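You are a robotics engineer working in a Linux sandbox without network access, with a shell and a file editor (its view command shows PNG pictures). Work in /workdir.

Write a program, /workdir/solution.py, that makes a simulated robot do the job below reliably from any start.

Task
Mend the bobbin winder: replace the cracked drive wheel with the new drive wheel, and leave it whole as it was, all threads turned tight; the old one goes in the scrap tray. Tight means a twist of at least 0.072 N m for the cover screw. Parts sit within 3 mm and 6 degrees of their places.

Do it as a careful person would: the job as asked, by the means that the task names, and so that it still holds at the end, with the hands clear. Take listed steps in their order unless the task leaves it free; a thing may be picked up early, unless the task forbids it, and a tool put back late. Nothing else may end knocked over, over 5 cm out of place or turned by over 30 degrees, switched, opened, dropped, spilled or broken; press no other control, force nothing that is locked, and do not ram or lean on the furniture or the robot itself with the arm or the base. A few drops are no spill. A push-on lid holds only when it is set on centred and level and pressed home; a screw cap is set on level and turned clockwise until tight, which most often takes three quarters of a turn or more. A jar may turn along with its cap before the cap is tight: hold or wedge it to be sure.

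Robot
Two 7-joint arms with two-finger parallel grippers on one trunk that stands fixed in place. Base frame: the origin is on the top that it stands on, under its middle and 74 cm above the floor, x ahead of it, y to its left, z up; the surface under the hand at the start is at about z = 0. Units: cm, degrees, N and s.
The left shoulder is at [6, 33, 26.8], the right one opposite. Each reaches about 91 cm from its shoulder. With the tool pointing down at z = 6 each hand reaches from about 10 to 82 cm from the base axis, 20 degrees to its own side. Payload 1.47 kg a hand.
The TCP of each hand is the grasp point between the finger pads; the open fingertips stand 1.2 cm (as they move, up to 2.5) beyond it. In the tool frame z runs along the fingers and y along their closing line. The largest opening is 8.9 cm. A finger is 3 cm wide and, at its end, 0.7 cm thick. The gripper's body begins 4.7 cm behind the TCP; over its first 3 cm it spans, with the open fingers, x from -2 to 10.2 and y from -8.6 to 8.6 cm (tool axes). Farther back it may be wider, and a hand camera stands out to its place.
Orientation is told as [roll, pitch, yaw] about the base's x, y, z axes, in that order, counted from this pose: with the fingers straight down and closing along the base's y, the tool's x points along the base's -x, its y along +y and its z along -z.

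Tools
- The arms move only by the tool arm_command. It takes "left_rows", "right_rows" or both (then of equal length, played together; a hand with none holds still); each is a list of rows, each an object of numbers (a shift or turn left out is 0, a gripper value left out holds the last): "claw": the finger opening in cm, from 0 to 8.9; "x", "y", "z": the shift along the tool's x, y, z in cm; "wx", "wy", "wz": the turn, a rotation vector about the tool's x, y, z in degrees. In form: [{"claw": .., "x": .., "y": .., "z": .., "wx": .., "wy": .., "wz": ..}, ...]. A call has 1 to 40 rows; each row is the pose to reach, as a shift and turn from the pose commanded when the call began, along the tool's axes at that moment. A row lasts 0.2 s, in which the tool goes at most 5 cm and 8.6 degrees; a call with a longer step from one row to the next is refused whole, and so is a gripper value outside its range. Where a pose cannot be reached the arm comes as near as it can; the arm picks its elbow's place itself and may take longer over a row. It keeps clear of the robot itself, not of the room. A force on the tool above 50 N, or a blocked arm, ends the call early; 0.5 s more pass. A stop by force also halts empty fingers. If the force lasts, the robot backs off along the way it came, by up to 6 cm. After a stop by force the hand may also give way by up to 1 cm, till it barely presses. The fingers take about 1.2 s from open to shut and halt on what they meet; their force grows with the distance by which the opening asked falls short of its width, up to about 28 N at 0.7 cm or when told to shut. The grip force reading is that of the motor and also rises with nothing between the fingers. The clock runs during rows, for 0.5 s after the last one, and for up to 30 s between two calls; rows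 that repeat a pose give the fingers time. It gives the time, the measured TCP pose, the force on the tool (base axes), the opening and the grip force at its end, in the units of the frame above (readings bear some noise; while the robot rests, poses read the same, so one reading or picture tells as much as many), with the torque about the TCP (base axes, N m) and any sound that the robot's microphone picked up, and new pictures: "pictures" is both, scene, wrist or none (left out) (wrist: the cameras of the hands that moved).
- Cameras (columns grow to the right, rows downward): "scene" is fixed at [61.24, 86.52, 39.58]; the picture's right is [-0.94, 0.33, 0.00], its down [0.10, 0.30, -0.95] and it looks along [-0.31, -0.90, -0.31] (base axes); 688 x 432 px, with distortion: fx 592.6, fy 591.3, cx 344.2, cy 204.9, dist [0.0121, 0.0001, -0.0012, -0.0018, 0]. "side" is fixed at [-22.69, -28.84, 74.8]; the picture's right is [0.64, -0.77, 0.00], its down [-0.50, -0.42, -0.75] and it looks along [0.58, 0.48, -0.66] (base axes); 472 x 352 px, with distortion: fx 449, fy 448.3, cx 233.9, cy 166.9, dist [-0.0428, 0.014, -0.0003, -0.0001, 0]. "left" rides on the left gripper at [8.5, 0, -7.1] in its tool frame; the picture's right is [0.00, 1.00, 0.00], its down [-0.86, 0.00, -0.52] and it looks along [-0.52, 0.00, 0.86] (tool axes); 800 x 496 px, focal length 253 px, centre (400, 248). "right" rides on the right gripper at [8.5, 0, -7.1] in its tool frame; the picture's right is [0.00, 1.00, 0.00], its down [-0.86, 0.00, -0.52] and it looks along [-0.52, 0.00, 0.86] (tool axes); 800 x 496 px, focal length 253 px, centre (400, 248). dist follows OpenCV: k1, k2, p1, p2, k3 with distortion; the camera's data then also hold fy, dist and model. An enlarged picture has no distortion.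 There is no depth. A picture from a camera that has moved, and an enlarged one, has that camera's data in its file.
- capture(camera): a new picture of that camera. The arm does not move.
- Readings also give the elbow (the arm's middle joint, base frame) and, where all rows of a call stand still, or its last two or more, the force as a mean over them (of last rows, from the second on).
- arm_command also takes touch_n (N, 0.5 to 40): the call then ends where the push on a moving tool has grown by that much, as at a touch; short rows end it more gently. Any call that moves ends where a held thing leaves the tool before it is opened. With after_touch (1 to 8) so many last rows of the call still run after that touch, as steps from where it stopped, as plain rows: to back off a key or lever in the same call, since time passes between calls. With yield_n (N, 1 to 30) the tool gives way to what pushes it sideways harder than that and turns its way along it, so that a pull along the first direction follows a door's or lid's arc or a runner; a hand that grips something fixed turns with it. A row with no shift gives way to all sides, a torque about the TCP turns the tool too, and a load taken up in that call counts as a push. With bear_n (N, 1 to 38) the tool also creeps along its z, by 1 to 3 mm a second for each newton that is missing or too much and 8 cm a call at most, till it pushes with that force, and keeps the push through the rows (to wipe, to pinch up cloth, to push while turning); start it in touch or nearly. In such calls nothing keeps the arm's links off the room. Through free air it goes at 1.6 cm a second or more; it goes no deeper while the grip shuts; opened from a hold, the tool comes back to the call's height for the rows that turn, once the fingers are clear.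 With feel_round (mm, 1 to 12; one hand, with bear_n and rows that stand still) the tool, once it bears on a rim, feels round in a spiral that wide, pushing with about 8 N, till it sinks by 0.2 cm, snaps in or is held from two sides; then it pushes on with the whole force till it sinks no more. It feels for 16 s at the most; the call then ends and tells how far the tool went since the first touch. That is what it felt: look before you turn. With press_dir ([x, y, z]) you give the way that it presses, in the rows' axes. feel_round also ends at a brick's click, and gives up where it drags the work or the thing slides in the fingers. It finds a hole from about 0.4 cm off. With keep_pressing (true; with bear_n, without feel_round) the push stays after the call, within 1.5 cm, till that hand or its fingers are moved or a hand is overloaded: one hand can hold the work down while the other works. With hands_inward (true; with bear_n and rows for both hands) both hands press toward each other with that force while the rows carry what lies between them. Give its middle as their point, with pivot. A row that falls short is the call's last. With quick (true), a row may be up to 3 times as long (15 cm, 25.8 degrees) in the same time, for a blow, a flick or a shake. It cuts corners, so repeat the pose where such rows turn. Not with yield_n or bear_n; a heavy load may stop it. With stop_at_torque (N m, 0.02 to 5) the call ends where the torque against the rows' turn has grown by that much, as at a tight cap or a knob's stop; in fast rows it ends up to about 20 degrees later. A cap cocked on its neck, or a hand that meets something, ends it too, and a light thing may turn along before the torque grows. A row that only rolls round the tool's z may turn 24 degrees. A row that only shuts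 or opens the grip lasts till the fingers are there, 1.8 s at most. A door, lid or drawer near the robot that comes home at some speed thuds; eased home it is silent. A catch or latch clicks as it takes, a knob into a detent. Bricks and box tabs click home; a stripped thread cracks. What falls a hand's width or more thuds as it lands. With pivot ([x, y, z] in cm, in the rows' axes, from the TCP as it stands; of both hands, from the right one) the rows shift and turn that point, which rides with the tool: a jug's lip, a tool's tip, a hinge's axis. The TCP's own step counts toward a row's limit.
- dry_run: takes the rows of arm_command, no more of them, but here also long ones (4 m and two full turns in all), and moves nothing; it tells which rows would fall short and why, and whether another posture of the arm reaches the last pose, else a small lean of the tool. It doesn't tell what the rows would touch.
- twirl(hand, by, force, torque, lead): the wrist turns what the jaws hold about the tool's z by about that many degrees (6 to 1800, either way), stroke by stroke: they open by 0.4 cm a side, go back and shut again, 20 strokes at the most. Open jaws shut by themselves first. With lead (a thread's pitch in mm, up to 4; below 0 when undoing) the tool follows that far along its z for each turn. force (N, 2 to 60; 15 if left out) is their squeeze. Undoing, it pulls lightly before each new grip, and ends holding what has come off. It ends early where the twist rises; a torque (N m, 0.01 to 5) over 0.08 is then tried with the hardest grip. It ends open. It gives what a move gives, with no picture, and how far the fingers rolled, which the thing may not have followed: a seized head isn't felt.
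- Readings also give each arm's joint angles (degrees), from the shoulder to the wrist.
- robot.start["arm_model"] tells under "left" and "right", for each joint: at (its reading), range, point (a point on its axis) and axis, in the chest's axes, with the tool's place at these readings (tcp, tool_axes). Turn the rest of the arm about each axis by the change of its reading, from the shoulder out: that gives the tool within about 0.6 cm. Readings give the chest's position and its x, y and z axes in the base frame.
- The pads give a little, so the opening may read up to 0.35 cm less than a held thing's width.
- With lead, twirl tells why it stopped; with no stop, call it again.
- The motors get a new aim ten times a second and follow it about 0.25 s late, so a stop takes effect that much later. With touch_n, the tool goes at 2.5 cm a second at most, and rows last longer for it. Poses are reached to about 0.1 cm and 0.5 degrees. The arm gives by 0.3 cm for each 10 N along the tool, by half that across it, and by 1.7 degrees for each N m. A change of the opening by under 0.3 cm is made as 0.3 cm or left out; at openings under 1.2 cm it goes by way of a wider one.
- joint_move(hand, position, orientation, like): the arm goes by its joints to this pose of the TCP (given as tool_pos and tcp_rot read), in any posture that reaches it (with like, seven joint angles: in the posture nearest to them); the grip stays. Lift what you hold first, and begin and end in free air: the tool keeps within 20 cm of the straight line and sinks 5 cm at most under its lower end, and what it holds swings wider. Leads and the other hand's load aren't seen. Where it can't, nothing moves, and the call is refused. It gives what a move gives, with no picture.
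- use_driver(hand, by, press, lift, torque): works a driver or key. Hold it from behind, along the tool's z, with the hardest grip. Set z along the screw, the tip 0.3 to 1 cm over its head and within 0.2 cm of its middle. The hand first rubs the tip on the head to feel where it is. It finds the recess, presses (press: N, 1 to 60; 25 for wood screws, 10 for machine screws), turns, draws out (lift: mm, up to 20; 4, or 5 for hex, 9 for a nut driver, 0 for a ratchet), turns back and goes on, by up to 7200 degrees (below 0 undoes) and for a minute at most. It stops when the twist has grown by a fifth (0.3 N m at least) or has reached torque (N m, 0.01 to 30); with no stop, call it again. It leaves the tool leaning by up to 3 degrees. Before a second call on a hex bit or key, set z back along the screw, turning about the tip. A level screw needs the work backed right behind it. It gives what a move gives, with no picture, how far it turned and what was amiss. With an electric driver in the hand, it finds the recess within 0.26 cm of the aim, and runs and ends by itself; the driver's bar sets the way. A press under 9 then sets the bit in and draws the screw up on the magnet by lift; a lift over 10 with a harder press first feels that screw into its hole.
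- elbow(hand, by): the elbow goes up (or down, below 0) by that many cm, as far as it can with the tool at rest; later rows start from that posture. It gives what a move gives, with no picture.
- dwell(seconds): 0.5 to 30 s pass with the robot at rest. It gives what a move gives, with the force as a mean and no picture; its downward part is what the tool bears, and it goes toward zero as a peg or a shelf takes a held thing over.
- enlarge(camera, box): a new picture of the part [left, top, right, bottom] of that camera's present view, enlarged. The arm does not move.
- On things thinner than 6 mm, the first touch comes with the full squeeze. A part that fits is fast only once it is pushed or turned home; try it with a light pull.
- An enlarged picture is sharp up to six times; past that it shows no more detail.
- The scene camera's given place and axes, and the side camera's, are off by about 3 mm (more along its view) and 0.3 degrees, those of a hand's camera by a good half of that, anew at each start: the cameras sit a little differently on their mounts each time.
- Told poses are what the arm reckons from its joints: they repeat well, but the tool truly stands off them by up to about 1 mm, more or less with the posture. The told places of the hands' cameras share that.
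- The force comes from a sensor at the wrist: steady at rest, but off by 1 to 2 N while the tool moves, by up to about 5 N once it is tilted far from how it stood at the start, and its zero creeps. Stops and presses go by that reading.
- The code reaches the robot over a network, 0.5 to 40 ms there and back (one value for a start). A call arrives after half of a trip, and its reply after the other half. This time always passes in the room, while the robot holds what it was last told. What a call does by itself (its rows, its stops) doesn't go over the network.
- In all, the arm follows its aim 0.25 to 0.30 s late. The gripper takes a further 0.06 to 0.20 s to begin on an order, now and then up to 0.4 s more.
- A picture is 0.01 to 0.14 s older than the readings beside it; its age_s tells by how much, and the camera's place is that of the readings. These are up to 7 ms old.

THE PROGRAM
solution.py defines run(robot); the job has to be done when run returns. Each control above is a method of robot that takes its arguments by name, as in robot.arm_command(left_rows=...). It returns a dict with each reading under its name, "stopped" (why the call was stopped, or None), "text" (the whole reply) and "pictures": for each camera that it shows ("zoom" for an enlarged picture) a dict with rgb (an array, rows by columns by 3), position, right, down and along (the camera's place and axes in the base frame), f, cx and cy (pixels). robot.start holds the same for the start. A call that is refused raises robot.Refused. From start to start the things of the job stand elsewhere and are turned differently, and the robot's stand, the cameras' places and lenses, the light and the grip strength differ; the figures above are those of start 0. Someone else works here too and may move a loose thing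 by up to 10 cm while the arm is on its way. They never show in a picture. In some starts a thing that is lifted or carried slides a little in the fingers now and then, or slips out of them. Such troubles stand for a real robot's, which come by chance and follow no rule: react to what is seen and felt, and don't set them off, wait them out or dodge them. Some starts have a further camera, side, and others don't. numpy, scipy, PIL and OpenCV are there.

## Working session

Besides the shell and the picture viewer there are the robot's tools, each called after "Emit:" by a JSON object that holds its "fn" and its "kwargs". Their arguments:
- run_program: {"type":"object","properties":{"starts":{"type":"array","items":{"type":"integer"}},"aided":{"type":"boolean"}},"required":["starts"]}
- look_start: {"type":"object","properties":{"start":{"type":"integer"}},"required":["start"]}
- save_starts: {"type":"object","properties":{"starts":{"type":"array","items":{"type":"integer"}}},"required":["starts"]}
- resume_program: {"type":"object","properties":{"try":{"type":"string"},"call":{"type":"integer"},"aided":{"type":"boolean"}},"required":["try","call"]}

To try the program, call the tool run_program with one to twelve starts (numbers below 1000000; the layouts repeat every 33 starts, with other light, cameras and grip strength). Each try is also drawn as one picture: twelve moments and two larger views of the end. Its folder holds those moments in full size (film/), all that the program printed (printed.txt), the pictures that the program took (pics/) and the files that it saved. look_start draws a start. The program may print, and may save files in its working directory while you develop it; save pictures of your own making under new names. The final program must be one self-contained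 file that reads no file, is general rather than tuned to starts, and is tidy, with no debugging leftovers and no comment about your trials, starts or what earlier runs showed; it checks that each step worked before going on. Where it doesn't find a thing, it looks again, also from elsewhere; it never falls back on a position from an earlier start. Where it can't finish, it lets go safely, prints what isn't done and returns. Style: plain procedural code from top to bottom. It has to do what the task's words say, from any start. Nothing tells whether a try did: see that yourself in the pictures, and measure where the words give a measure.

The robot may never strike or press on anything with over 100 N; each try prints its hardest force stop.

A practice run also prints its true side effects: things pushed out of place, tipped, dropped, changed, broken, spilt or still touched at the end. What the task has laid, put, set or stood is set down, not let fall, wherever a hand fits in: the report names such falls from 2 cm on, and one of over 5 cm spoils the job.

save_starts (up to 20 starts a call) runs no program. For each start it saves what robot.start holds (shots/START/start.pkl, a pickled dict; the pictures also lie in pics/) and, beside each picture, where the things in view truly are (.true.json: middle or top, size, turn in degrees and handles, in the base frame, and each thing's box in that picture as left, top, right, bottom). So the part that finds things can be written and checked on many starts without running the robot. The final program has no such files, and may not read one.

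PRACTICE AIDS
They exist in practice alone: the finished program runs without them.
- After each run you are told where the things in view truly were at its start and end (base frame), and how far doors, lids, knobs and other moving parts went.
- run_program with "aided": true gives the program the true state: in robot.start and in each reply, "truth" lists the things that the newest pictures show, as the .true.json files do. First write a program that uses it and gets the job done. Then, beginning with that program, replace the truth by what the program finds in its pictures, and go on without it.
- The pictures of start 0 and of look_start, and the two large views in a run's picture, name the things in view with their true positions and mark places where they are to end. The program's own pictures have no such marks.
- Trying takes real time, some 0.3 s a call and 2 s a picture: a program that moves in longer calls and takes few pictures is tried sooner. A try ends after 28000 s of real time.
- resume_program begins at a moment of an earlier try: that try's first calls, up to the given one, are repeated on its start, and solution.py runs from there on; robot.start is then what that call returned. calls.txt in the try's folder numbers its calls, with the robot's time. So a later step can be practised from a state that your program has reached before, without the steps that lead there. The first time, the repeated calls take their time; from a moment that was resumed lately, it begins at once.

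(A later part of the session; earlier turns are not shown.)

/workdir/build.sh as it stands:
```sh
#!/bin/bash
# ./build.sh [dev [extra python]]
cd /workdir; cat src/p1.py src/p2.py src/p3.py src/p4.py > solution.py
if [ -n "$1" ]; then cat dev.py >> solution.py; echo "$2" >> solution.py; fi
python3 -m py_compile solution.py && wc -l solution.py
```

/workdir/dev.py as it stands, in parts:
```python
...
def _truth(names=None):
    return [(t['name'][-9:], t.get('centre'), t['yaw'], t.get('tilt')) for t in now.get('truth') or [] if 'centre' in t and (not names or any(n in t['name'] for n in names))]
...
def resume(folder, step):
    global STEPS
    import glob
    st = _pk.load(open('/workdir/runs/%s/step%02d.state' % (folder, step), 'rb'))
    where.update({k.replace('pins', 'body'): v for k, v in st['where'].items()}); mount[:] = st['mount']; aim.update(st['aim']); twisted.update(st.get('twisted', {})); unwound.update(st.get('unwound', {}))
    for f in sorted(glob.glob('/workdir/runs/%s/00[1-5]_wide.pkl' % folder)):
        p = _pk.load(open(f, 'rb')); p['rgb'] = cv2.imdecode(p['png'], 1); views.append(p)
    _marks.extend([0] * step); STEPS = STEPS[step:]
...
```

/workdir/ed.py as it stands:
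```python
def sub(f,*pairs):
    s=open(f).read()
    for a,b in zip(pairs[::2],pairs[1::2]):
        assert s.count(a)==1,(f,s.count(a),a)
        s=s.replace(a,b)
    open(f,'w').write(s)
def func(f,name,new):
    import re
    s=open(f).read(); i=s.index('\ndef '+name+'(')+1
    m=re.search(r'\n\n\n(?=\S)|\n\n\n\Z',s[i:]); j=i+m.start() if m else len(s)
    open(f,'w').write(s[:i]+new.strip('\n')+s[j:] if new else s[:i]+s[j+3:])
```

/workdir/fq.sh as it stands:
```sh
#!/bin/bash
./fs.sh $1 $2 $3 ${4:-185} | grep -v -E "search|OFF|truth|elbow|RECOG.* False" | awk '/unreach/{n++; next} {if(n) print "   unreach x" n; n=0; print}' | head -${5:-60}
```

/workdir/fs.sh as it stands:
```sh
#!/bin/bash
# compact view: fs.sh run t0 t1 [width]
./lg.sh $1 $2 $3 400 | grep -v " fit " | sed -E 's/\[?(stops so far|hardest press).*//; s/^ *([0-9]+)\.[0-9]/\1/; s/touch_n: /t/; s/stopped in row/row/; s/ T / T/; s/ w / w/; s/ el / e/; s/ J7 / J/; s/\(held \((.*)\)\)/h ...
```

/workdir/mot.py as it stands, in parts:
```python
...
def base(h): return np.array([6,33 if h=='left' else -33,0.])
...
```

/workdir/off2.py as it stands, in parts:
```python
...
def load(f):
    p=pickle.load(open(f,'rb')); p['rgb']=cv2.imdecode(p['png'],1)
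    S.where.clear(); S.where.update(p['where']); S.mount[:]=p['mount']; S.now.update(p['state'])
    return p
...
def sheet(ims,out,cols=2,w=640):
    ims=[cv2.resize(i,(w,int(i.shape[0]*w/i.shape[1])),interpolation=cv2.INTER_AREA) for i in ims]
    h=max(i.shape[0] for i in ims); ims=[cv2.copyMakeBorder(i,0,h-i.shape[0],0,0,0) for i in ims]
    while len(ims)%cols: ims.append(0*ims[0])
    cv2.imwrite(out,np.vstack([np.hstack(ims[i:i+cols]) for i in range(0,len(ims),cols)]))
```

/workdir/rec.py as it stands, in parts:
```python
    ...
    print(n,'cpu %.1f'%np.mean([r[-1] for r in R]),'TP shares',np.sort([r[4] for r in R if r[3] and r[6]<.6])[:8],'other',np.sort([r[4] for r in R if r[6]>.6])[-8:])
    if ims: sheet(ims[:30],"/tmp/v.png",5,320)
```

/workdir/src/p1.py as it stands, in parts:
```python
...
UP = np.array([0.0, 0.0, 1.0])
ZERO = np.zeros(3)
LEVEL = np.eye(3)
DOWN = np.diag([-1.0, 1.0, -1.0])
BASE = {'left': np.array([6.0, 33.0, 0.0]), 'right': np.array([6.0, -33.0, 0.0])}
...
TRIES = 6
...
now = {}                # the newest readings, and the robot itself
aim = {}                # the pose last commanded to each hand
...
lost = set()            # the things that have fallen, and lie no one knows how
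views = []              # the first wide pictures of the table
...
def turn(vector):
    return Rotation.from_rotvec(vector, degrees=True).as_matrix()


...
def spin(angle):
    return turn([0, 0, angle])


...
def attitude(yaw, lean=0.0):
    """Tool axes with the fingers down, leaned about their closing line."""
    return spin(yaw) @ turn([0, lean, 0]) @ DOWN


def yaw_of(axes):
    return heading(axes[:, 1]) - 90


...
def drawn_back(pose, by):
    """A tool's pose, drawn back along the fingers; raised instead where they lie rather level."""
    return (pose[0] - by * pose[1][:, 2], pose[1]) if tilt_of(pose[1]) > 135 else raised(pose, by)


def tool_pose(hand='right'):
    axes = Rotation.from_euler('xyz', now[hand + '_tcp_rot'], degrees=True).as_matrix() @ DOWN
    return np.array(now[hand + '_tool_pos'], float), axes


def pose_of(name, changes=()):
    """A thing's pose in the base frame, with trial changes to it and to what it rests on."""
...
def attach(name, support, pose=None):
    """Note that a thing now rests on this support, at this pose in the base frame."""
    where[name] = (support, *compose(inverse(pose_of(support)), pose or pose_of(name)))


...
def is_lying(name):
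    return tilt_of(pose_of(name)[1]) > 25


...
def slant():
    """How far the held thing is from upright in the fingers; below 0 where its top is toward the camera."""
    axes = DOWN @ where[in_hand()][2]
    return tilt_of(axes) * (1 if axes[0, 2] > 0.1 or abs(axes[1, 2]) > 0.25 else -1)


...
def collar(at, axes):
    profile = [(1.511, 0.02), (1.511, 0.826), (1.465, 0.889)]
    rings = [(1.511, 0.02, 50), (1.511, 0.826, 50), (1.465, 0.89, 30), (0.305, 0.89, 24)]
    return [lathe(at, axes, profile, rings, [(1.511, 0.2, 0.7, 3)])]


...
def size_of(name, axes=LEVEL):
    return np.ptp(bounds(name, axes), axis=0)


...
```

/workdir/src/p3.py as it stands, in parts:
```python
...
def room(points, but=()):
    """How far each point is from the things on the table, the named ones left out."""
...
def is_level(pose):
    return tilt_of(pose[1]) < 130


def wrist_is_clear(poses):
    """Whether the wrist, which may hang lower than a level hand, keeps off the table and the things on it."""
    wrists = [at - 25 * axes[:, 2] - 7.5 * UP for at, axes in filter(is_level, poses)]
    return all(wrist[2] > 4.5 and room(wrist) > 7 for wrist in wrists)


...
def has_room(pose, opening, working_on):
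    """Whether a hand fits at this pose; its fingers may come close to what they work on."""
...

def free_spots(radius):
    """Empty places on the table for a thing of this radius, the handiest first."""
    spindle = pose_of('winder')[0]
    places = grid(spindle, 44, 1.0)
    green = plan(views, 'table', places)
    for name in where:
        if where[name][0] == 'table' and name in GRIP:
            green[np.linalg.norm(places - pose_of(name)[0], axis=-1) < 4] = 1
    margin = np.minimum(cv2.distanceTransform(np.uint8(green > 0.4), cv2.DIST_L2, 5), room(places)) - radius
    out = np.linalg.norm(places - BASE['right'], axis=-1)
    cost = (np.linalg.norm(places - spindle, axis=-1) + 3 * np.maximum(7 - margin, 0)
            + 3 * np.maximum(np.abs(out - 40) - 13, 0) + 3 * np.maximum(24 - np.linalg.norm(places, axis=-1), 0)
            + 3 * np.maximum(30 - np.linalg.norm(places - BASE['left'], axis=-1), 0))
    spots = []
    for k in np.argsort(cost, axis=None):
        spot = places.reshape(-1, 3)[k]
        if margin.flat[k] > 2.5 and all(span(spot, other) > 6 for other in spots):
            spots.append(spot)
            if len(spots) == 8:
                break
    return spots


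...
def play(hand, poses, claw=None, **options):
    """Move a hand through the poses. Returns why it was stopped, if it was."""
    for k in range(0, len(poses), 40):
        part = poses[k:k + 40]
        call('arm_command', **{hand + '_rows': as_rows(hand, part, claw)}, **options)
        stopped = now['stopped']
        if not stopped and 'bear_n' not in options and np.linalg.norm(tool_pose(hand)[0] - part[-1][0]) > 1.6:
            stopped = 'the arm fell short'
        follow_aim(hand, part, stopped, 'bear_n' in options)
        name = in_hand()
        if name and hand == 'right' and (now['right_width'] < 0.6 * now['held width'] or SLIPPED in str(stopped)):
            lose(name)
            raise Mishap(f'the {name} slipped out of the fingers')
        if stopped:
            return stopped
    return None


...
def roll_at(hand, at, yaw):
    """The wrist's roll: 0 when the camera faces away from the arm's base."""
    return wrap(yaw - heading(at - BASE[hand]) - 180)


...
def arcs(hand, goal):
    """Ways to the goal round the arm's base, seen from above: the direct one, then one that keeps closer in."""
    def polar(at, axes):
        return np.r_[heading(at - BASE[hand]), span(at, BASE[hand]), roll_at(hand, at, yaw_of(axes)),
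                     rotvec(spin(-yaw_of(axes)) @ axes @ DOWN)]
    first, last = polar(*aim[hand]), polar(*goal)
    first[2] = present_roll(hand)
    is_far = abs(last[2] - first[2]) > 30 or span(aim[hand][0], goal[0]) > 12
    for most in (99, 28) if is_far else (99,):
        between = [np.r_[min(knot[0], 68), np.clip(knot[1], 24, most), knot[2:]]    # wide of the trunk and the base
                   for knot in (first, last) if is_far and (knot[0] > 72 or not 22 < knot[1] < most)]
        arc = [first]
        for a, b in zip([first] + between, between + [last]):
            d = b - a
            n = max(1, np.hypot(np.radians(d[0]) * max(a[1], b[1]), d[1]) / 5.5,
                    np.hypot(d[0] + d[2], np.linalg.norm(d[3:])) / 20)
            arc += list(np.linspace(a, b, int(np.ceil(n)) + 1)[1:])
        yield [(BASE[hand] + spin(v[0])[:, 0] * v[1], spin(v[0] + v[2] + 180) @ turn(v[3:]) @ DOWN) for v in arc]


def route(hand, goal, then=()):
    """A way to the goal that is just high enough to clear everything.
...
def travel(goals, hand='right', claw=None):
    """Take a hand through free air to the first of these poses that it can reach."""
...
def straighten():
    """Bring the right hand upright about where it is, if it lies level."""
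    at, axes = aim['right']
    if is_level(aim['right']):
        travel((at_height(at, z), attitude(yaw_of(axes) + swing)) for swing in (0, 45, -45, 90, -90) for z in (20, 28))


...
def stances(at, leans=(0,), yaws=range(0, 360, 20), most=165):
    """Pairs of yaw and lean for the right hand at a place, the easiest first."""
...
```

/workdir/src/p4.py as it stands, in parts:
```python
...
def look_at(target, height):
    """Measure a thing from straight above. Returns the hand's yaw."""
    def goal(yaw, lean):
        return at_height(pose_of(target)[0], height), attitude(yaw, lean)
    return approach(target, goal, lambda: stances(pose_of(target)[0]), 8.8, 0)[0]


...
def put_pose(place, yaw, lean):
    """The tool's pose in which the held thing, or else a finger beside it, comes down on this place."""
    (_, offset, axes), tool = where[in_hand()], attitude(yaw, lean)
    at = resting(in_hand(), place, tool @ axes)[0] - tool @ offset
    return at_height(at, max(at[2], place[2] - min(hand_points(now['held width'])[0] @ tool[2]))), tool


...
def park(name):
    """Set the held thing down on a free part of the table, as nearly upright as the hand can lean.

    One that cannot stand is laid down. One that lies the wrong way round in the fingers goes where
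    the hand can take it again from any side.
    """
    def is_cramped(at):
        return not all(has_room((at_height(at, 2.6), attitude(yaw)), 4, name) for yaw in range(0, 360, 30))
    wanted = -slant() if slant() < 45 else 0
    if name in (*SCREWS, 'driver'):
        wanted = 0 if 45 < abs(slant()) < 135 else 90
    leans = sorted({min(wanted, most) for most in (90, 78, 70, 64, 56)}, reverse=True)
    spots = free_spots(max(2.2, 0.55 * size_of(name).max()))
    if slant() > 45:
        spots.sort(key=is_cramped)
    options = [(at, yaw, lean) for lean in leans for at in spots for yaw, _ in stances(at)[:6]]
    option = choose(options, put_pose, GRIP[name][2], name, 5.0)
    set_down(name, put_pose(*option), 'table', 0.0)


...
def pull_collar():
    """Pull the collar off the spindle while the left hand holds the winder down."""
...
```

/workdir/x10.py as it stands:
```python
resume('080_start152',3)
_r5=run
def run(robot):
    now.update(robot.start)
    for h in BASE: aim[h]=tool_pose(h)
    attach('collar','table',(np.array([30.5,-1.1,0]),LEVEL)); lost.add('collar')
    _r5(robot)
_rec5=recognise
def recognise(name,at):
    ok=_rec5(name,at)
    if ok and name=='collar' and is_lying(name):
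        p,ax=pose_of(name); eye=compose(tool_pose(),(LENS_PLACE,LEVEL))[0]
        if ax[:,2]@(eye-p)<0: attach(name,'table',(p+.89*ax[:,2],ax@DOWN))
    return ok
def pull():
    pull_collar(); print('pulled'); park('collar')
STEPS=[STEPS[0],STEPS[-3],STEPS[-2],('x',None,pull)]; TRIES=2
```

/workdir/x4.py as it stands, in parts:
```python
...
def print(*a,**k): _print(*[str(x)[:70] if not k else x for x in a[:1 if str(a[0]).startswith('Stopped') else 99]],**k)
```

Emit:
{"fn": "resume_program", "kwargs": {"try": "080_start152", "call": 106, "aided": true}}

```text
start 152: the program ran to its end; ended at 138 s after 20 calls; force stops 0; side effects: none; picture: runs/081_start152/film.png
truly, at the start (base frame, cm): bobbin winder middle [14.0, 6.9, 5.5], turned -82.0 degrees; new drive wheel middle [18.9, -16.9, 1.1], turned 166.0 degrees; wheel cover middle [13.6, 9.9, 6.9], turned -82.0 degrees; bobbin middle [13.6, 9.9, 10.0], turned -82.0 degrees; bobbin collar middle [13.6, 9.9, 9.0], turned -82.0 degrees; scrap top [29.3, 24.6, 0.4], turned -81.0 degrees; leaflet middle [55.3, -1.8, 13.3], turned -74.0 degrees; cross screwdriver middle [38.2, -24.0, 7.8], turned -85.0 degrees
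truly, at the end (base frame, cm): bobbin winder middle [14.0, 6.9, 5.5], turned -82.0 degrees; new drive wheel middle [18.9, -16.9, 1.1], turned 166.0 degrees; wheel cover middle [13.6, 9.9, 6.9], turned -82.0 degrees; bobbin middle [28.5, 9.8, 0.6], turned -102.0 degrees; bobbin collar middle [30.6, -1.2, 1.4], turned -40.0 degrees; scrap top [29.3, 24.6, 0.4], turned -81.0 degrees; leaflet middle [55.3, -1.8, 13.3], turned -74.0 degrees; cross screwdriver middle [38.2, -24.0, 7.8], turned -85.0 degrees; scrap tray middle [29.3, 24.6, 1.1], turned -81.0 degrees
Trying again: the hand cannot get at the collar.
  t 123.4 step 3
Also, the hand cannot get at the collar.
Also, the hand cannot get at the collar.
Also, the hand cannot get at the collar.
Stopped: the hand cannot get at the collar. Not done: pull the collar off; put the collar on; press the collar home; x.
t 137.7 cpu 4
```

```bash
cd /workdir && ./fq.sh 081_start152 0 125 170 30; grep unreach runs/081_start152/log.txt | cut -c1-220 | head -8
```

```text
111 #0 STEP collar park ()
111 #0 > take collar 
111 #1 STRAYS 001_wide collar 3 [31.01 -1.58 0. ] [42.56 4.67 0. ] [38.03 -19.67 3.98] cpu 0.9
111 #2 RECOG 2 collar [31.01 -1.58 0. ] True [30.45 -1.14 1.51] 90 [([30.6 -1.1 1.4] 90)] cpu 0.7
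116 #5 r 5 Q [30.52 -1.16 9.08] [0.0 0.0 50.4] F [-0.4 -0.2 0.1] T0.01 w4.75 e52 J-146 
116 #6 RECOG 3 collar [30.47 -1.13 -0. ] True [30.54 -1.1 1.51] 90 [([30.6 -1.1 1.4] 90)] cpu 0.6
117 #8 r 1 Q [30.53 -1.16 8.53] [0.1 0.1 50.2] F [-0.5 0.3 0.3] T0.01 w4.75 e52 J-146 
118 #10 r 1 [30.52 -1.18 6.08] [0.1 0.2 50.2] F [-0.3 0.4 0.8] T0.01 w4.75 e51 J-144 
120 #11 r 8 {t5} [30.61 -1.1 2.52] [0.1 0.1 50.2] F [-0.5 -0.2 0.5] T0.0 w4.75 e50 J-140 
121 #12 r 1 [30.56 -1.13 2.53] [-0.1 -0.1 50.0] F [-0.5 -0.1 0.6] T0.0 w2.95 e50 J-140 
123 #13 r 6 {t12} [30.55 -1.18 4.73] [-0.1 -0.1 50.0] F [-0.6 -0.1 0.2] T0.0 w2.95 e51 J-142 h[30.81 -0.82 3.71] 
123 #13 > park collar -90
123 #13 MISHAP <run_path>.Cramped: the hand cannot get at the collar
```

```bash
cd /workdir && ls runs/080_start152/00*.pkl; cat > t7.py <<'EOF'
from off2 import *
for f in sorted(glob.glob('runs/080_start152/00[1-5]_wide.pkl')): S.views.append(load(f))
p=load('runs/081_start152/003_collar.pkl')
S.now.update(right_tool_pos=[30.55,-1.18,4.73],right_tcp_rot=[0,0,50],right_width=2.95); S.now['held width']=2.95; S.now['mishaps']=0
for h in S.BASE: S.aim[h]=S.tool_pose(h)
S.attach('collar','hand',(np.array([30.81,-.82,3.71]),S.spin(50)@S.turn([0,-90,0]))); print(S.slant())
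spots=S.free_spots(2.2); print(spots)
S.reachable=lambda *a:True
for lean in (90,78,70,64,56):
    o=[S.put_pose(at,yaw,lean) for at in spots for yaw,_ in S.stances(at)[:6]]
    print(lean,o[0][0],sum(S.wrist_is_clear([q]) for q in o),sum(S.has_room(q,4.8,'collar') for q in o),sum(bool(S.route('right',S.drawn_back(q,5),[q])) for q in o[::4]))
EOF
python3 t7.py
```

```text
runs/080_start152/001_wide.pkl
runs/080_start152/002_wide.pkl
runs/080_start152/003_wide.pkl
runs/080_start152/004_wide.pkl
runs/080_start152/005_winder.pkl
runs/080_start152/006_winder.pkl
runs/080_start152/007_winder.pkl
runs/080_start152/008_winder.pkl
runs/080_start152/009_winder.pkl
-89.99999999999999
[array([30.51, -1.1 ,  0.  ]), array([29.51, -7.1 ,  0.  ]), array([35.51,  2.9 ,  0.  ]), array([25.51,  3.9 ,  0.  ]), array([36.51, -4.1 ,  0.  ]), array([23.51, -8.1 ,  0.  ]), array([ 28.51, -13.1 ,   0.  ]), array([36.51,  8.9 ,  0.  ])]
90 [31.27 -1.78  2.  ] 0 0 12
78 [31.25 -1.76  1.98] 0 0 12
70 [31.22 -1.73  2.25] 0 0 12
64 [31.18 -1.7   2.43] 1 0 12
56 [31.13 -1.66  2.62] 0 0 12
```

```bash
cd /workdir && cat > e1.py <<'EOF'
from ed import *
sub('src/p3.py',"def free_spots(radius):","def free_spots(radius, count):","if len(spots) == 8:","if len(spots) == count:",
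"room(wrist) > 7 for","room(wrist) > 6 for")
sub('src/p4.py',"""    spots = free_spots(max(2.2, 0.55 * size_of(name).max()))
""","""    spots = free_spots(max(2.2, 0.55 * size_of(name).max()), 24 if abs(slant()) > 30 else 8)
""","for yaw, _ in stances(at)[:6]]","for yaw, _ in stances(at)[:len(spots) // 3 + 4]]")
sub('src/p4.py',"[:len(spots) // 3 + 4]]","[:10]]")
EOF
python3 e1.py; sed -i 's/free_spots(2.2)/free_spots(2.2,24)/; s/\[:6\]/[:10]/; s/; print(spots)//' t7.py; time python3 t7.py; cat fk.py; ./build.sh dev "$(cat x10.py)"
```

```text
-89.99999999999999
90 [31.27 -1.78  2.  ] 0 0 54
78 [31.25 -1.76  1.98] 0 0 54
70 [31.22 -1.73  2.25] 0 0 55
64 [31.18 -1.7   2.43] 99 54 56
56 [31.13 -1.66  2.62] 116 71 56
from off2 import *
st=pickle.load(open(sorted(glob.glob('shots/*/start.pkl'))[0],'rb')); M=st['arm_model']['right']
def fk(q):
    R,t=np.eye(3),np.zeros(3); out=[]
    for j,a in zip([{k:M[k][i] for k in ('point','axis','at')} for i in range(7)],q):
        p,ax=np.array(j['point']),np.array(j['axis']); out.append(R@p+t+[0,0,26.8]); r=S.turn(ax*(a-j['at'])); t=t+R@(p-r@p); R=R@r
    return out,R@M['tcp']+t+[0,0,26.8]
if __name__=='__main__':
  for f in sorted(glob.glob('runs/07[68]*/*_first_screw.pkl')):
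    p=pickle.load(open(f,'rb')); s=p['state']
    if abs(s['right_tcp_rot'][1])>60 and s['right_tool_pos'][2]<8:
        o,t=fk(s['right_joint angles']); print(f[5:22],np.round(s['right_joint angles'][4:]),t,o[5],'el',o[3])
2045 solution.py
real	1m8.278s
user	1m8.396s
sys	0m0.072s
```

Emit:
{"fn": "resume_program", "kwargs": {"try": "080_start152", "call": 106, "aided": true}}

```text
start 152: the program ran to its end; ended at 228 s after 245 calls; force stops 0; side effects: none; picture: runs/082_start152/film.png
truly, at the start (base frame, cm): bobbin winder middle [14.0, 6.9, 5.5], turned -82.0 degrees; new drive wheel middle [18.9, -16.9, 1.1], turned 166.0 degrees; wheel cover middle [13.6, 9.9, 6.9], turned -82.0 degrees; bobbin middle [13.6, 9.9, 10.0], turned -82.0 degrees; bobbin collar middle [13.6, 9.9, 9.0], turned -82.0 degrees; scrap top [29.3, 24.6, 0.4], turned -81.0 degrees; leaflet middle [55.3, -1.8, 13.3], turned -74.0 degrees; cross screwdriver middle [38.2, -24.0, 7.8], turned -85.0 degrees
truly, at the end (base frame, cm): bobbin winder middle [14.0, 6.9, 5.5], turned -82.0 degrees; new drive wheel middle [18.9, -16.9, 1.1], turned 166.0 degrees; wheel cover middle [13.6, 9.9, 6.9], turned -82.0 degrees; bobbin middle [28.5, 9.8, 0.6], turned -102.0 degrees; cover screw middle [13.0, 14.3, 8.0], turned -82.0 degrees; cover screw middle [14.1, 5.5, 8.0], turned -82.0 degrees; bobbin collar middle [13.6, 9.9, 9.0], turned 13.0 degrees; scrap top [29.3, 24.6, 0.4], turned -81.0 degrees; cross screwdriver middle [38.2, -24.0, 7.8], turned -85.0 degrees; leaflet middle [55.3, -1.8, 13.3], turned -74.0 degrees
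Trying again: the right hand was stopped on its way: the arm fell short.
  t 135.4 step 3
Also, the right hand cannot get there.
Trying again: the left hand cannot get at the winder to hold it down.
  t 208.9 step 6
Stopped: the left hand cannot get at the winder to hold it down. Not done: x.
t 228.3 cpu 29
```

```bash
cd /workdir && ./fq.sh 082_start152 123 400 200 70 | grep -E " > |RECOG|heard|MISH|STEP|measured|TOUCH" | cut -c1-200
```

```text
123 #13 > park collar -90
135 #17 MISHAP <run_path>.Mishap: the right hand was stopped on its way: the arm fell short
138 #31 > park collar -90
160 #87 r 11 {t3} [36.1 -3.3 2.63] [0.3 55.9 120.1] F [-0.3 0.1 0.8] T0.06 w2.95 e32 J-42 h[36.38 -3.85 1.67] row 11 TOUCH 
164 #91 > take collar 
164 #93 RECOG 5 collar [36.13 -3.59 0. ] True [36.1 -3.56 0.43] 0 [([36.1 -3.6 0.5] 0)] cpu 0.6
168 #98 measured collar True [36.07 -3.61 -0.01] -0.0 [8.81 8.8] [(in collar [36.1 -3.6 0.5] -43.0 0)]
178 #111 r 11 {t3} [30.58 -1.1 2.62] [0.2 0.1 -120.1] F [-0.3 -0.2 0.6] T0.01 w2.95 e47 J-152 h[30.54 -1.07 0.02] row 11 TOUCH 
180 #114 STEP collar seat ()
180 #114 > take collar 
181 #118 measured collar True [30.56 -1.07 0.01] -120.1 [8.81 8.8] [(in collar [30.6 -1.0 0.5] -3.0 0)]
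189 #129 measured winder True [13.5 9.9 0.04] -82.1 [8.82 8.8] [(in winder [14.0 6.9 5.5] -82.0 0) (ive wheel [18.9 -16.9 1.1] 166.0 0) (eel cover [13.6 9.9 6.9] -82.0 0) (bobbin [28.5 9.8 0.6] -102.0
193 #135 r 20 {t4} [13.51 9.86 13.55] [-0.1 0.0 -102.7] F [0.0 -0.2 0.5] T0.0 w2.95 e48 J-145 h[13.52 9.86 10.89] row 9 TOUCH 
200 #139 STEP None press_collar ()
202 #143 measured winder True [13.54 9.88 0.04] -82.3 [8.82 8.8] [(in winder [14.0 6.9 5.5] -82.0 0) (ive wheel [18.9 -16.9 1.1] 166.0 0) (eel cover [13.6 9.9 6.9] -82.0 0) (bobbin [28.5 9.8 0.6] -102
205 #145 r 9 {t4} [13.59 9.87 11.89] [0.1 0.1 -100.2] F [-0.2 -0.5 1.0] T0.0 w1.25 e47 J-145 row 6 TOUCH 
206 #147 measured winder True [13.54 9.87 0.04] -82.3 [8.81 8.8] [(in winder [14.0 6.9 5.5] -82.0 0) (ive wheel [18.9 -16.9 1.1] 166.0 0) (eel cover [13.6 9.9 6.9] -82.0 0) (bobbin [28.5 9.8 0.6] -102
206 #147 STEP None pull ()
208 #189 MISHAP <run_path>.Cramped: the left hand cannot get at the winder to hold it down
217 #200 measured winder True [13.52 9.87 0.05] -82.3 [8.81 8.8] [(in winder [14.0 6.9 5.5] -82.0 0) (ive wheel [18.9 -16.9 1.1] 166.0 0) (eel cover [13.6 9.9 6.9] -82.0 0) (bobbin [28.5 9.8 0.6] -102
```

```bash
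cd /workdir && ./fq.sh 082_start152 123 182 150 40 | cut -c1-140; grep unreach runs/082_start152/log.txt | sed -E 's/.*\(row [0-9]+: //; s/;.*//' | sort | uniq -c; python3 - <<'EOF'
import pickle,glob
for f in sorted(glob.glob('/workdir/runs/082_start152/*.pkl'))[2:9:2]:
    s=pickle.load(open(f,'rb'))['state']; print(f[-15:],s['right_joint angles'],s['right_tool_pos'],s['right_tcp_rot'])
st=pickle.load(open('/workdir/shots/0/start.pkl','rb')); print(st['arm_model']['right'])
EOF
```

```text
123 #13 r 6 {t12} [30.56 -1.16 4.74] [0.0 0.0 50.1] F [-0.7 0.1 -0.1] T-0.01 w2.95 e51 J-142 h[30.83 -0.8  3.69] 
123 #13 > park collar -90
133 #16 r 40 {quick: False} [35.15 7.94 10.64] [0.5 54.9 178.8] F [-0.4 0.0 0.6] T0.01 w2.95 e43 J-33 h[35.75 7.89 9.67] 
135 #17 r 10 {quick: False} [35.7 9.41 10.08] [-0.5 63.7 141.2] F [-0.1 0.0 0.1] T0.02 w2.95 e24 J-63 h[36.27 8.93 9.21] 
135 #17 MISHAP <run_path>.Mishap: the right hand was stopped on its way: the arm fell short
138 #20 r 2 {t10} [35.77 9.35 15.12] [-0.6 63.6 141.1] F [-0.5 -0.3 0.1] T0.08 w2.95 e29 J-64 h[36.33 8.88 14.25] 
   unreach x10
138 #31 > park collar -90
   unreach x51
157 #85 r 9 {quick: False} [36.15 -3.46 4.91] [0.3 55.9 120.0] F [-0.2 0.3 0.4] T0.0 w2.95 e33 J-46 h[36.43 -4.01 3.95] 
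160 #87 r 11 {t3} [36.1 -3.3 2.63] [0.3 55.9 120.1] F [-0.3 0.1 0.8] T0.06 w2.95 e32 J-42 h[36.38 -3.85 1.67] row 11 TOUCH 
161 #88 r 1 [36.1 -3.35 2.63] [0.3 55.9 120.1] F [0.1 -0.2 -0.2] T0.01 w4.75 e32 J-42 
162 #89 r 2 [36.07 -3.4 7.85] [0.4 55.8 120.2] F [-0.1 0.3 0.0] T-0.01 w4.75 e36 J-43 
164 #91 r 9 {quick: False} [36.08 -3.31 20.02] [0.1 0.3 120.2] F [-0.5 -0.5 0.4] T-0.01 w4.75 e52 J-71 
164 #91 > take collar 
164 #92 STRAYS 004_wide collar 15 [36.13 -3.59 0. ] [21.61 4.9 0. ] [34.38 -19.45 0. ] [8.21 -28.08 0. ] cpu 1.3
164 #93 RECOG 5 collar [36.13 -3.59 0. ] True [36.1 -3.56 0.43] 0 [([36.1 -3.6 0.5] 0)] cpu 0.6
168 #97 r 5 Q [36.12 -3.56 9.07] [0.0 -0.3 -159.9] F [-0.5 0.5 0.5] T0.0 w4.75 e49 J-132 
168 #98 measured collar True [36.07 -3.61 -0.01] -0.0 [8.81 8.8] [(in collar [36.1 -3.6 0.5] -43.0 0)]
169 #100 r 1 Q [36.02 -3.63 6.4] [0.1 -0.3 -160.2] F [-0.6 -0.1 0.5] T0.01 w4.75 e48 J-130 
170 #102 r 1 [36.08 -3.57 4.0] [0.0 -0.2 -159.7] F [0.1 -0.3 0.1] T0.0 w4.75 e47 J-130 
171 #103 r 3 {t5} [36.08 -3.64 2.57] [0.1 -0.2 -159.7] F [-0.8 0.1 0.6] T0.0 w4.75 e47 J-129 
172 #104 r 1 [36.1 -3.66 2.59] [0.1 -0.1 -160.1] F [-0.5 -0.3 0.9] T0.0 w2.95 e47 J-128 
174 #105 r 6 {t12} [36.08 -3.57 4.81] [0.0 -0.1 -160.1] F [-0.7 -0.1 0.2] T-0.01 w2.95 e48 J-130 h[36.05 -3.51 2.21] 
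175 #109 r 3 Q [30.56 -1.13 4.78] [0.2 0.1 -119.9] F [-0.4 0.4 0.2] T0.0 w2.95 e48 J-154 h[30.52 -1.1  2.18] 
178 #111 r 11 {t3} [30.58 -1.1 2.62] [0.2 0.1 -120.1] F [-0.3 -0.2 0.6] T0.01 w2.95 e47 J-152 h[30.54 -1.07 0.02] row 11 TOUCH 
179 #112 r 1 [30.58 -1.1 2.61] [0.2 0.1 -120.1] F [-0.3 0.1 0.1] T0.01 w4.75 e47 J-152 
180 #113 r 2 [30.55 -1.2 7.92] [0.2 0.2 -120.1] F [-0.6 0.1 0.6] T0.01 w4.75 e49 J-154 
180 #114 STEP collar seat ()
180 #114 > take collar 
181 #117 r 1 Q [30.56 -1.08 9.09] [0.2 0.2 -120.1] F [-0.1 0.1 0.2] T0.0 w4.75 e49 J-154 
181 #118 measured collar True [30.56 -1.07 0.01] -120.1 [8.81 8.8] [(in collar [30.6 -1.0 0.5] -3.0 0)]
      4 joint 1, 4 at its end (1 is at the shoulder)
      8 joint 2, 4 at its end (1 is at the shoulder)
      5 joint 5, 6 at its end (1 is at the shoulder)
      5 joint 6 at its end (1 is at the shoulder)
     10 joint 6, 7 at its end (1 is at the shoulder)
     71 the arm would meet the other arm
     14 the arm would meet the robot's body
/003_collar.pkl [-36.0, 31.5, 88.9, 139.1, -43.7, 49.3, -145.8] [30.5, -1.19, 9.04] [-0.1, -0.1, 50.4]
/005_collar.pkl [36.2, 21.8, 11.6, 93.6, 175.0, -65.3, -71.1] [36.08, -3.31, 20.02] [0.1, 0.3, 120.2]
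/007_collar.pkl [13.7, 36.2, 53.8, 110.6, 142.7, -52.3, -153.5] [30.55, -1.2, 7.92] [0.2, 0.2, -120.1]
/009_winder.pkl [39.5, 37.8, 62.3, 94.6, 144.7, -69.6, -148.0] [13.5, 9.94, 17.77] [-0.1, 0.1, -102.2]
{'at': [27.64, 7.24, 11.71, 89.76, -1.52, 83.16, -140.51], 'range': [[-175.0, 175.0], [-116.0, 118.0], [-175.0, 175.0], [-3.0, 181.0], [-175.0, 175.0], [-95.0, 178.0], [-175.0, 175.0]], 'point': [[6.0, -33.0, 0.0], [6.0, -33.0, 0.0], [9.27, -31.29, 29.07], [13.3, -27.98, 28.42], [40.4, -5.95, 32.03], [40.4, -5.95, 32.03], [46.28, -1.13, 22.33]], 'axis': [[0.0, 0.0, 1.0], [-0.4639, 0.8859, 0.0], [0.1117, 0.0585, 0.992], [-0.6325, 0.7741, 0.0256], [0.7669, 0.6306, -0.1193], [-0.6352, 0.7724, -0.0008], [0.0005, -0.0007, -1.0]], 'slides': [False, False, False, False, False, False, False], 'tcp': [46.28, -1.14, 7.35], 'tool_axes': [[-1.0, 0.0011, -0.0005], [0.0011, 1.0, -0.0007], [0.0005, -0.0007, -1.0]]}
```

```bash
cd /workdir && cat > e1.py <<'EOF'
from ed import *
sub('src/p3.py',"""        between = [np.r_[min(knot[0], 68), np.clip(knot[1], 24, most), knot[2:]]    # wide of the trunk and the base
                   for knot in (first, last) if is_far and (knot[0] > 72 or not 22 < knot[1] < most)]
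""","""        between = [np.r_[min(knot[0], 68), np.clip(knot[1], 24, most), knot[2], ZERO if level else knot[3:]]
                   for knot, level in ((first, is_level(aim[hand])), (last, is_level(goal)))
                   if is_far and (level or knot[0] > 72 or not 22 < knot[1] < most)]
""",'''    """Ways to the goal round the arm's base, seen from above: the direct one, then one that keeps closer in."""
''','''    """Ways to the goal round the arm's base, seen from above: the direct one, then one that keeps closer in.

    They keep wide of the trunk and the base. A level hand turns only while upright, or its wrist would flip over.
    """
''')
EOF
python3 e1.py; cat > x10.py <<'EOF'
resume('080_start138',4)
def test():
    for az,out,rl,lean in [(-15,35,50,90),(-15,35,70,90),(-15,35,95,90),(-15,35,120,90),(-15,35,140,90),(-15,35,0,64),(-15,50,50,90),(-15,50,70,90),(-15,50,95,90),(-15,50,0,64),(-15,24,50,90),(-15,24,70,90),(-15,24,95,90),(-60,35,-60,64),(-60,35,-95,64),(-60,35,-130,64)]:
        pose=BASE['right']+spin(az)[:,0]*out+13*UP, attitude(az+180+rl,lean)
        try:
            travel([pose]); j=np.round(now['right_joint angles']); e=now['right_elbow'][2]; straighten()
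            print(out,rl,lean,j.tolist(),round(e),np.round(now['right_joint angles'][4:]))
        except Mishap as m: print(out,rl,lean,m,' '.join(now['robot'].last.split('(')[1:2])[:40])
STEPS=[('x',None,test)]; TRIES=1
EOF
./build.sh dev "$(cat x10.py)"; grep STEP runs/080_start138/log.txt | head -12
```

```text
2041 solution.py
   0.0 #0 STEP None survey ()
  13.8 #11 STEP None calibrate ()
  22.5 #22 STEP bobbin park ()
  69.0 #41 STEP collar park ()
 118.3 #83 STEP first screw stow ()
 225.1 #150 STEP second screw stow ()
 335.3 #217 STEP cover park ()
 357.3 #236 STEP old wheel scrap ()
 380.3 #258 STEP new wheel seat ()
 408.2 #283 STEP cover seat ()
 435.9 #309 STEP second screw put_in ()
 462.1 #335 STEP first screw put_in ()
```

Emit:
{"fn": "resume_program", "kwargs": {"try": "080_start138", "call": 83}}

```text
start 138: the program ran to its end; ended at 257 s after 66 calls; force stops 0; side effects: none; picture: runs/083_start138/film.png
truly, at the start (base frame, cm): bobbin winder middle [31.5, -20.8, 5.5], turned -6.0 degrees; new drive wheel middle [36.5, -39.7, 1.1], turned -48.0 degrees; wheel cover middle [28.5, -20.5, 6.9], turned -6.0 degrees; bobbin middle [28.5, -20.5, 10.0], turned -6.0 degrees; cover screw middle [24.1, -20.0, 8.0], turned -6.0 degrees; cover screw middle [32.9, -21.0, 8.0], turned -6.0 degrees; bobbin collar middle [28.5, -20.5, 9.0], turned -6.0 degrees; scrap top [31.4, 3.1, 0.4], turned -20.0 degrees; leaflet middle [58.2, 4.4, 13.3], turned -38.0 degrees; cross screwdriver middle [59.7, -30.0, 7.8], turned -39.0 degrees; scrap tray middle [31.4, 3.1, 1.1], turned -20.0 degrees
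truly, at the end (base frame, cm): bobbin winder middle [31.5, -20.8, 5.5], turned -6.0 degrees; new drive wheel middle [36.5, -39.7, 1.1], turned -48.0 degrees; wheel cover middle [28.5, -20.5, 6.9], turned -6.0 degrees; bobbin middle [27.5, -7.5, 0.6], turned 13.0 degrees; cover screw middle [24.1, -20.0, 8.0], turned -6.0 degrees; cover screw middle [32.9, -21.0, 8.0], turned -6.0 degrees; bobbin collar middle [41.6, -7.5, 0.5], turned 58.0 degrees; scrap top [31.4, 3.1, 0.4], turned -20.0 degrees; leaflet middle [58.2, 4.4, 13.3], turned -38.0 degrees; scrap tray middle [31.4, 3.1, 1.1], turned -20.0 degrees
35 50 90 [46.0, -48.0, -112.0, 158.0, 64.0, 50.0, -162.0] 45 [  1.  58. -51.]
35 70 90 [-10.0, 36.0, -47.0, 139.0, 79.0, 118.0, -172.0] 48 [ -4.  58. -66.]
35 95 90 [-16.0, 44.0, -38.0, 118.0, 63.0, 125.0, -171.0] 45 [-10.  59. -87.]
35 120 90 [-17.0, 51.0, -30.0, 98.0, 48.0, 131.0, -172.0] 42 [  -9.   59. -113.]
35 140 90 [-24.0, 54.0, -13.0, 84.0, 32.0, 132.0, -168.0] 40 [  -3.   59. -138.]
35 0 64 [29.0, -53.0, -77.0, 176.0, -169.0, 35.0, 116.0] 45 [-21.  62.  18.]
50 50 90 [-4.0, 36.0, -40.0, 135.0, 113.0, 106.0, -157.0] 48 [ 11.  61. -58.]
50 70 90 [-14.0, 44.0, -35.0, 116.0, 95.0, 114.0, -154.0] 45 [ 16.  62. -82.]
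50 95 90 [-23.0, 56.0, -27.0, 87.0, 79.0, 125.0, -150.0] 39 [  18.   62. -108.]
50 0 64 [76.0, 39.0, -83.0, 148.0, 165.0, 38.0, -129.0] 49 [ 38.  70. -27.]
24 50 90 [-20.0, -93.0, -134.0, 170.0, -42.0, 63.0, -95.0] 22 [-31.  78. -20.]
24 70 90 [4.0, -99.0, -121.0, 157.0, -31.0, 71.0, -93.0] 20 [-33.  79. -38.]
24 95 90 [33.0, -98.0, -111.0, 140.0, -20.0, 84.0, -97.0] 21 [-36.  82. -59.]
35 -60 64 [-19.0, -3.0, -7.0, 155.0, -74.0, 69.0, 150.0] 56 [-21.  62.  78.]
35 -95 64 [-16.0, 15.0, -14.0, 131.0, -45.0, 84.0, 150.0] 54 [-17.  61. 110.]
35 -130 64 [-22.0, 31.0, -21.0, 108.0, -21.0, 99.0, 153.0] 49 [-14.  60. 142.]
The bobbin winder is mended.
t 256.7 cpu 1
```

```bash
cd /workdir && cat > e1.py <<'EOF'
from ed import *
func('src/p3.py','wrist_is_clear','''
def wrist_is_clear(poses):
    """Whether a hand that lies level points across the arm, so that its wrist is on top, and has room for that."""
    return all(abs(roll_at('right', at, yaw_of(axes))) > 42 and room(at - 27 * axes[:, 2] + 6 * UP) > 8.5
               for at, axes in filter(is_level, poses))
''')
EOF
python3 e1.py; cat > x10.py <<'EOF'
resume('080_start152',3)
_r5=run
def run(robot):
    now.update(robot.start)
    for h in BASE: aim[h]=tool_pose(h)
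    attach('collar','table',(np.array([30.5,-1.1,0]),LEVEL)); lost.add('collar')
    _r5(robot)
_rec5=recognise
def recognise(name,at):
    ok=_rec5(name,at)
    if ok and name=='collar' and is_lying(name):
        p,ax=pose_of(name)
        if ax[0,2]<0: attach(name,'table',(p+.89*ax[:,2],ax@DOWN))
    return ok
def pull():
    print(_truth(['collar'])); pull_collar(); print('pulled'); park('collar'); look_at('collar',9); look_at('collar',14); look_at('collar',20); look_at('collar',28); look_at('collar',38)
STEPS=[STEPS[-3],STEPS[-2],('x',None,pull)]; TRIES=2
EOF
./build.sh dev "$(cat x10.py)"
```

```text
2049 solution.py
```

Emit:
{"fn": "resume_program", "kwargs": {"try": "080_start152", "call": 106, "aided": true}}

```text
start 152: the program ran to its end; ended at 248 s after 148 calls; force stops 0; side effects: none; picture: runs/084_start152/film.png
truly, at the start (base frame, cm): bobbin winder middle [14.0, 6.9, 5.5], turned -82.0 degrees; new drive wheel middle [18.9, -16.9, 1.1], turned 166.0 degrees; wheel cover middle [13.6, 9.9, 6.9], turned -82.0 degrees; bobbin middle [13.6, 9.9, 10.0], turned -82.0 degrees; bobbin collar middle [13.6, 9.9, 9.0], turned -82.0 degrees; scrap top [29.3, 24.6, 0.4], turned -81.0 degrees; leaflet middle [55.3, -1.8, 13.3], turned -74.0 degrees; cross screwdriver middle [38.2, -24.0, 7.8], turned -85.0 degrees
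truly, at the end (base frame, cm): bobbin winder middle [14.0, 6.9, 5.5], turned -82.0 degrees; new drive wheel middle [18.9, -16.9, 1.1], turned 166.0 degrees; wheel cover middle [13.6, 9.9, 6.9], turned -83.0 degrees; bobbin middle [28.5, 9.8, 0.6], turned -102.0 degrees; cover screw middle [13.0, 14.3, 8.0], turned -82.0 degrees; bobbin collar middle [30.6, -1.1, 0.5], turned -42.0 degrees; scrap top [29.3, 24.6, 0.4], turned -81.0 degrees; cross screwdriver middle [37.9, -24.2, 7.8], turned -86.0 degrees; leaflet middle [55.3, -1.8, 13.3], turned -74.0 degrees
Trying again: the collar slipped out of the fingers.
  t 128.8 step 3
[('in collar', [13.6, 9.9, 9.0], 139.0, 0)]
pulled
The bobbin winder is mended.
t 248.4 cpu 14
```

```bash
cd /workdir && ./fq.sh 084_start152 100 400 300 170 | grep -E " > |RECOG|heard|MISH|STEP|TOUCH|unreach" | cut -c1-170
```

```text
111 #0 STEP collar seat ()
111 #0 > take collar 
111 #2 RECOG 2 collar [31.4 -1.68 0. ] True [30.45 -1.14 1.51] 90 [([30.6 -1.1 1.4] 90)] cpu 0.7
114 #6 RECOG 3 collar [30.45 -1.14 -0. ] True [30.51 -1.12 1.5 ] 90 [([30.6 -1.1 1.4] 90)] cpu 0.6
122 #13 > park collar -90
128 #16 MISHAP <run_path>.Mishap: the collar slipped out of the fingers
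133 #21 > take collar 
133 #23 RECOG 5 collar [31.51 -1.85 0. ] True [31.19 -1.56 1.51] 90 [([31.2 -1.5 1.4] 90)] cpu 0.6
137 #27 RECOG 6 collar [31.18 -1.55 -0. ] True [31.2 -1.58 1.5 ] 90 [([31.2 -1.5 1.4] 90)] cpu 0.7
145 #34 > park collar -90
158 #39 r 11 {t3} [31.21 -1.59 2.43] [-0.4 64.1 -40.4] F [-0.3 -0.1 1.2] T-0.02 w2.95 e34 J-111 h[30.66 -1.2  1.64] row 11 TOUCH 
163 #43 > take collar 
163 #45 RECOG 8 collar [30.92 -1.4 0. ] True [30.93 -1.41 0.43] 0 [([31.0 -1.4 0.5] 0)] cpu 0.7
181 #68 r 19 {t4} [13.56 9.77 11.26] [-0.1 -0.2 -82.4] F [-0.5 -0.1 0.9] T0.0 w2.92 e56 J-23 h[13.56 9.82 8.73] row 19 TOUCH 
183 #71 STEP None press_collar ()
188 #77 r 9 {t4} [13.58 9.88 12.03] [0.0 -0.1 -100.2] F [-0.3 0.0 1.9] T0.0 w1.32 e56 J-4 row 6 TOUCH 
191 #79 r 6 [13.61 9.93 11.91] [-0.1 -0.2 -100.3] F [-2.1 -7.3 18.6] T-0.04 w1.32 e56 J-5 [heard: snap]
192 #81 STEP None pull ()
   unreach x4
205 #96 l 9 {t4} [15.54 14.45 11.17] [0.1 -44.9 -130.4] F [0.1 0.2 1.0] T0.0 w0.0 e54 J38 row 9 (left hand): TOUCH 
224 #112 r 16 [13.53 9.81 15.04] [0.2 -0.3 59.6] F [-0.9 -0.1 -0.1] T-0.01 w2.92 e56 J-158 h[13.59 9.89 12.42] [heard: pop]
234 #119 > park collar 0
239 #124 r 11 {t3} [30.61 -1.11 2.72] [-0.1 0.4 -120.0] F [-0.7 0.3 0.7] T0.0 w2.92 e54 J-18 h[30.56 -1.16 0.09] row 11 TOUCH 
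```

```bash
cd /workdir && ls runs/084_start152/*collar.pkl | sed 's/.*\///' | tr '\n' ' '; ./fq.sh 084_start152 112 160 140 170 | grep -E " r [0-9]+ (Q|.quick)" | cut -c1-140; cat > t7.py <<'EOF'
from off2 import *
ims=[]
fs=sorted(glob.glob('runs/084_start152/*collar.pkl'))
for f in [fs[1],fs[3],fs[5],fs[-5],'runs/082_start152/003_collar.pkl','runs/082_start152/006_collar.pkl']:
    p=load(f); im=p['rgb'][100:400,200:600,::-1].copy(); cv2.putText(im,f[5:22],(5,20),0,.6,(0,0,255),2); ims.append(im)
sheet(ims,'/tmp/v.png',3,400)
EOF
python3 t7.py
```

```text
002_collar.pkl 003_collar.pkl 005_collar.pkl 006_collar.pkl 008_collar.pkl 009_collar.pkl 011_collar.pkl 012_collar.pkl 016_collar.pkl 017_collar.pkl 018_collar.pkl 019_collar.pkl 020_collar.pkl 021_collar.pkl 114 #5 r 5 Q [30.54 -1.13 9.02] [0.0 0.0 -129.9] F [0.0 -0.3 0.3] T0.01 w4.75 e56 J2 
116 #8 r 1 Q [30.53 -1.17 8.58] [0.0 0.0 -129.6] F [-0.4 -0.1 0.3] T0.01 w4.75 e56 J2 
128 #16 r 25 {quick: False} [31.71 -1.57 5.5] [0.6 15.3 -39.6] F [-0.5 0.2 2.0] T0.0 w0.0 e55 J-114 h[31.79 -1.73 4.4 ] row 18 the held thin
137 #26 r 10 Q [31.16 -1.5 9.02] [0.0 0.0 125.9] F [-0.6 0.1 0.4] T0.01 w4.8 e56 J106 
139 #29 r 1 Q [31.18 -1.56 8.53] [0.0 0.1 126.2] F [0.0 0.0 0.8] T0.0 w4.8 e56 J106 
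155 #37 r 39 {quick: False} [31.16 -1.59 4.72] [-0.4 64.3 -40.5] F [-0.5 0.0 0.4] T-0.04 w2.95 e35 J-109 h[30.61 -1.2  3.93] 
```

View /tmp/v.png

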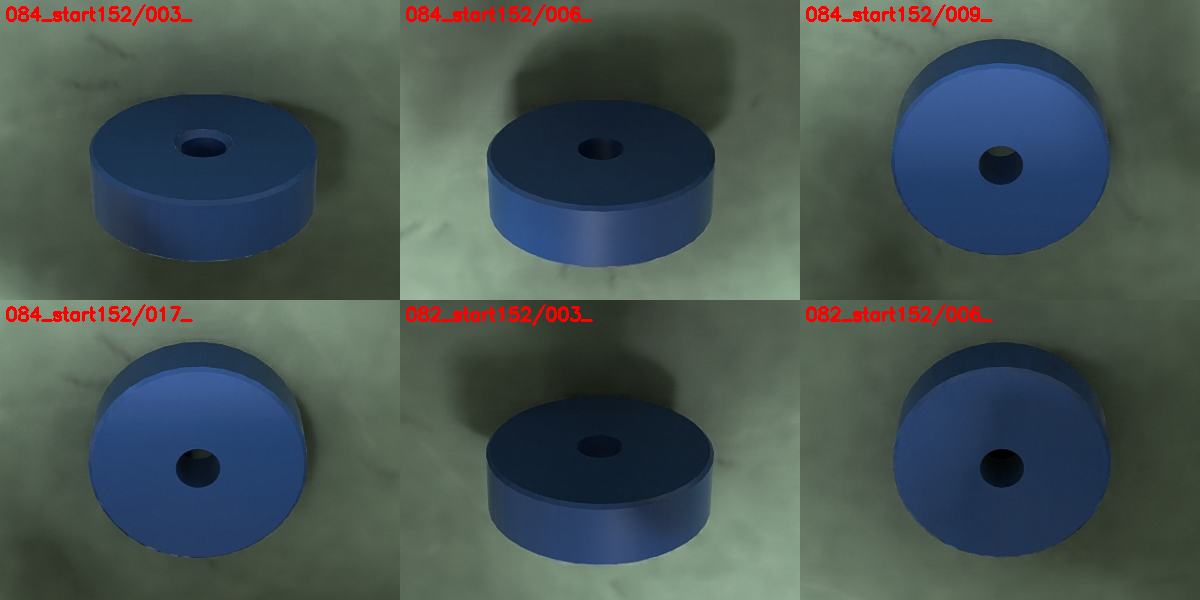

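```bash
cd /workdir && sed -i 's/if ax\[0,2\]<0/if ax[1,2]<0/' x10.py && ./build.sh dev "$(cat x10.py)"
```

```text
2049 solution.py
```

Emit:
{"fn": "resume_program", "kwargs": {"try": "080_start152", "call": 106, "aided": true}}

```text
start 152: the program ran to its end; ended at 224 s after 128 calls; force stops 1, the hardest at 60 N; side effects: none; picture: runs/085_start152/film.png
truly, at the start (base frame, cm): bobbin winder middle [14.0, 6.9, 5.5], turned -82.0 degrees; new drive wheel middle [18.9, -16.9, 1.1], turned 166.0 degrees; wheel cover middle [13.6, 9.9, 6.9], turned -82.0 degrees; bobbin middle [13.6, 9.9, 10.0], turned -82.0 degrees; bobbin collar middle [13.6, 9.9, 9.0], turned -82.0 degrees; scrap top [29.3, 24.6, 0.4], turned -81.0 degrees; leaflet middle [55.3, -1.8, 13.3], turned -74.0 degrees; cross screwdriver middle [38.2, -24.0, 7.8], turned -85.0 degrees
truly, at the end (base frame, cm): 
[('in collar', [13.6, 9.9, 9.0], 142.0, 180)]
pulled
The bobbin winder is mended.
t 223.9 cpu 11
```

```bash
cd /workdir && ./fq.sh 085_start152 140 400 300 170 | grep -E "RECOG|heard|MISH|STEP|TOUCH|unreach" | cut -c1-170
```

```text
153 #45 r 20 {t4} [13.6 9.89 13.61] [-0.2 0.0 -102.5] F [-0.5 -0.3 0.4] T0.0 w2.95 e56 J3 h[13.57 9.85 10.97] row 8 TOUCH 
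159 #49 STEP None press_collar ()
164 #55 r 9 {t4} [13.58 9.89 11.88] [-0.1 -0.3 -100.1] F [-0.2 0.0 1.3] T0.0 w1.32 e56 J4 row 7 TOUCH 
172 #62 STEP None pull ()
   unreach x4
184 #77 l 9 {t4} [15.56 14.49 11.17] [0.0 -45.0 -130.6] F [-0.3 0.3 1.2] T0.05 w0.0 e54 J37 row 9 (left hand): TOUCH 
215 #104 r 11 {t3} [30.62 -1.11 2.62] [-0.2 0.2 -120.0] F [-0.2 0.2 1.0] T0.0 w2.95 e54 J3 h[30.6  -1.15 -0.04] row 11 TOUCH 
```

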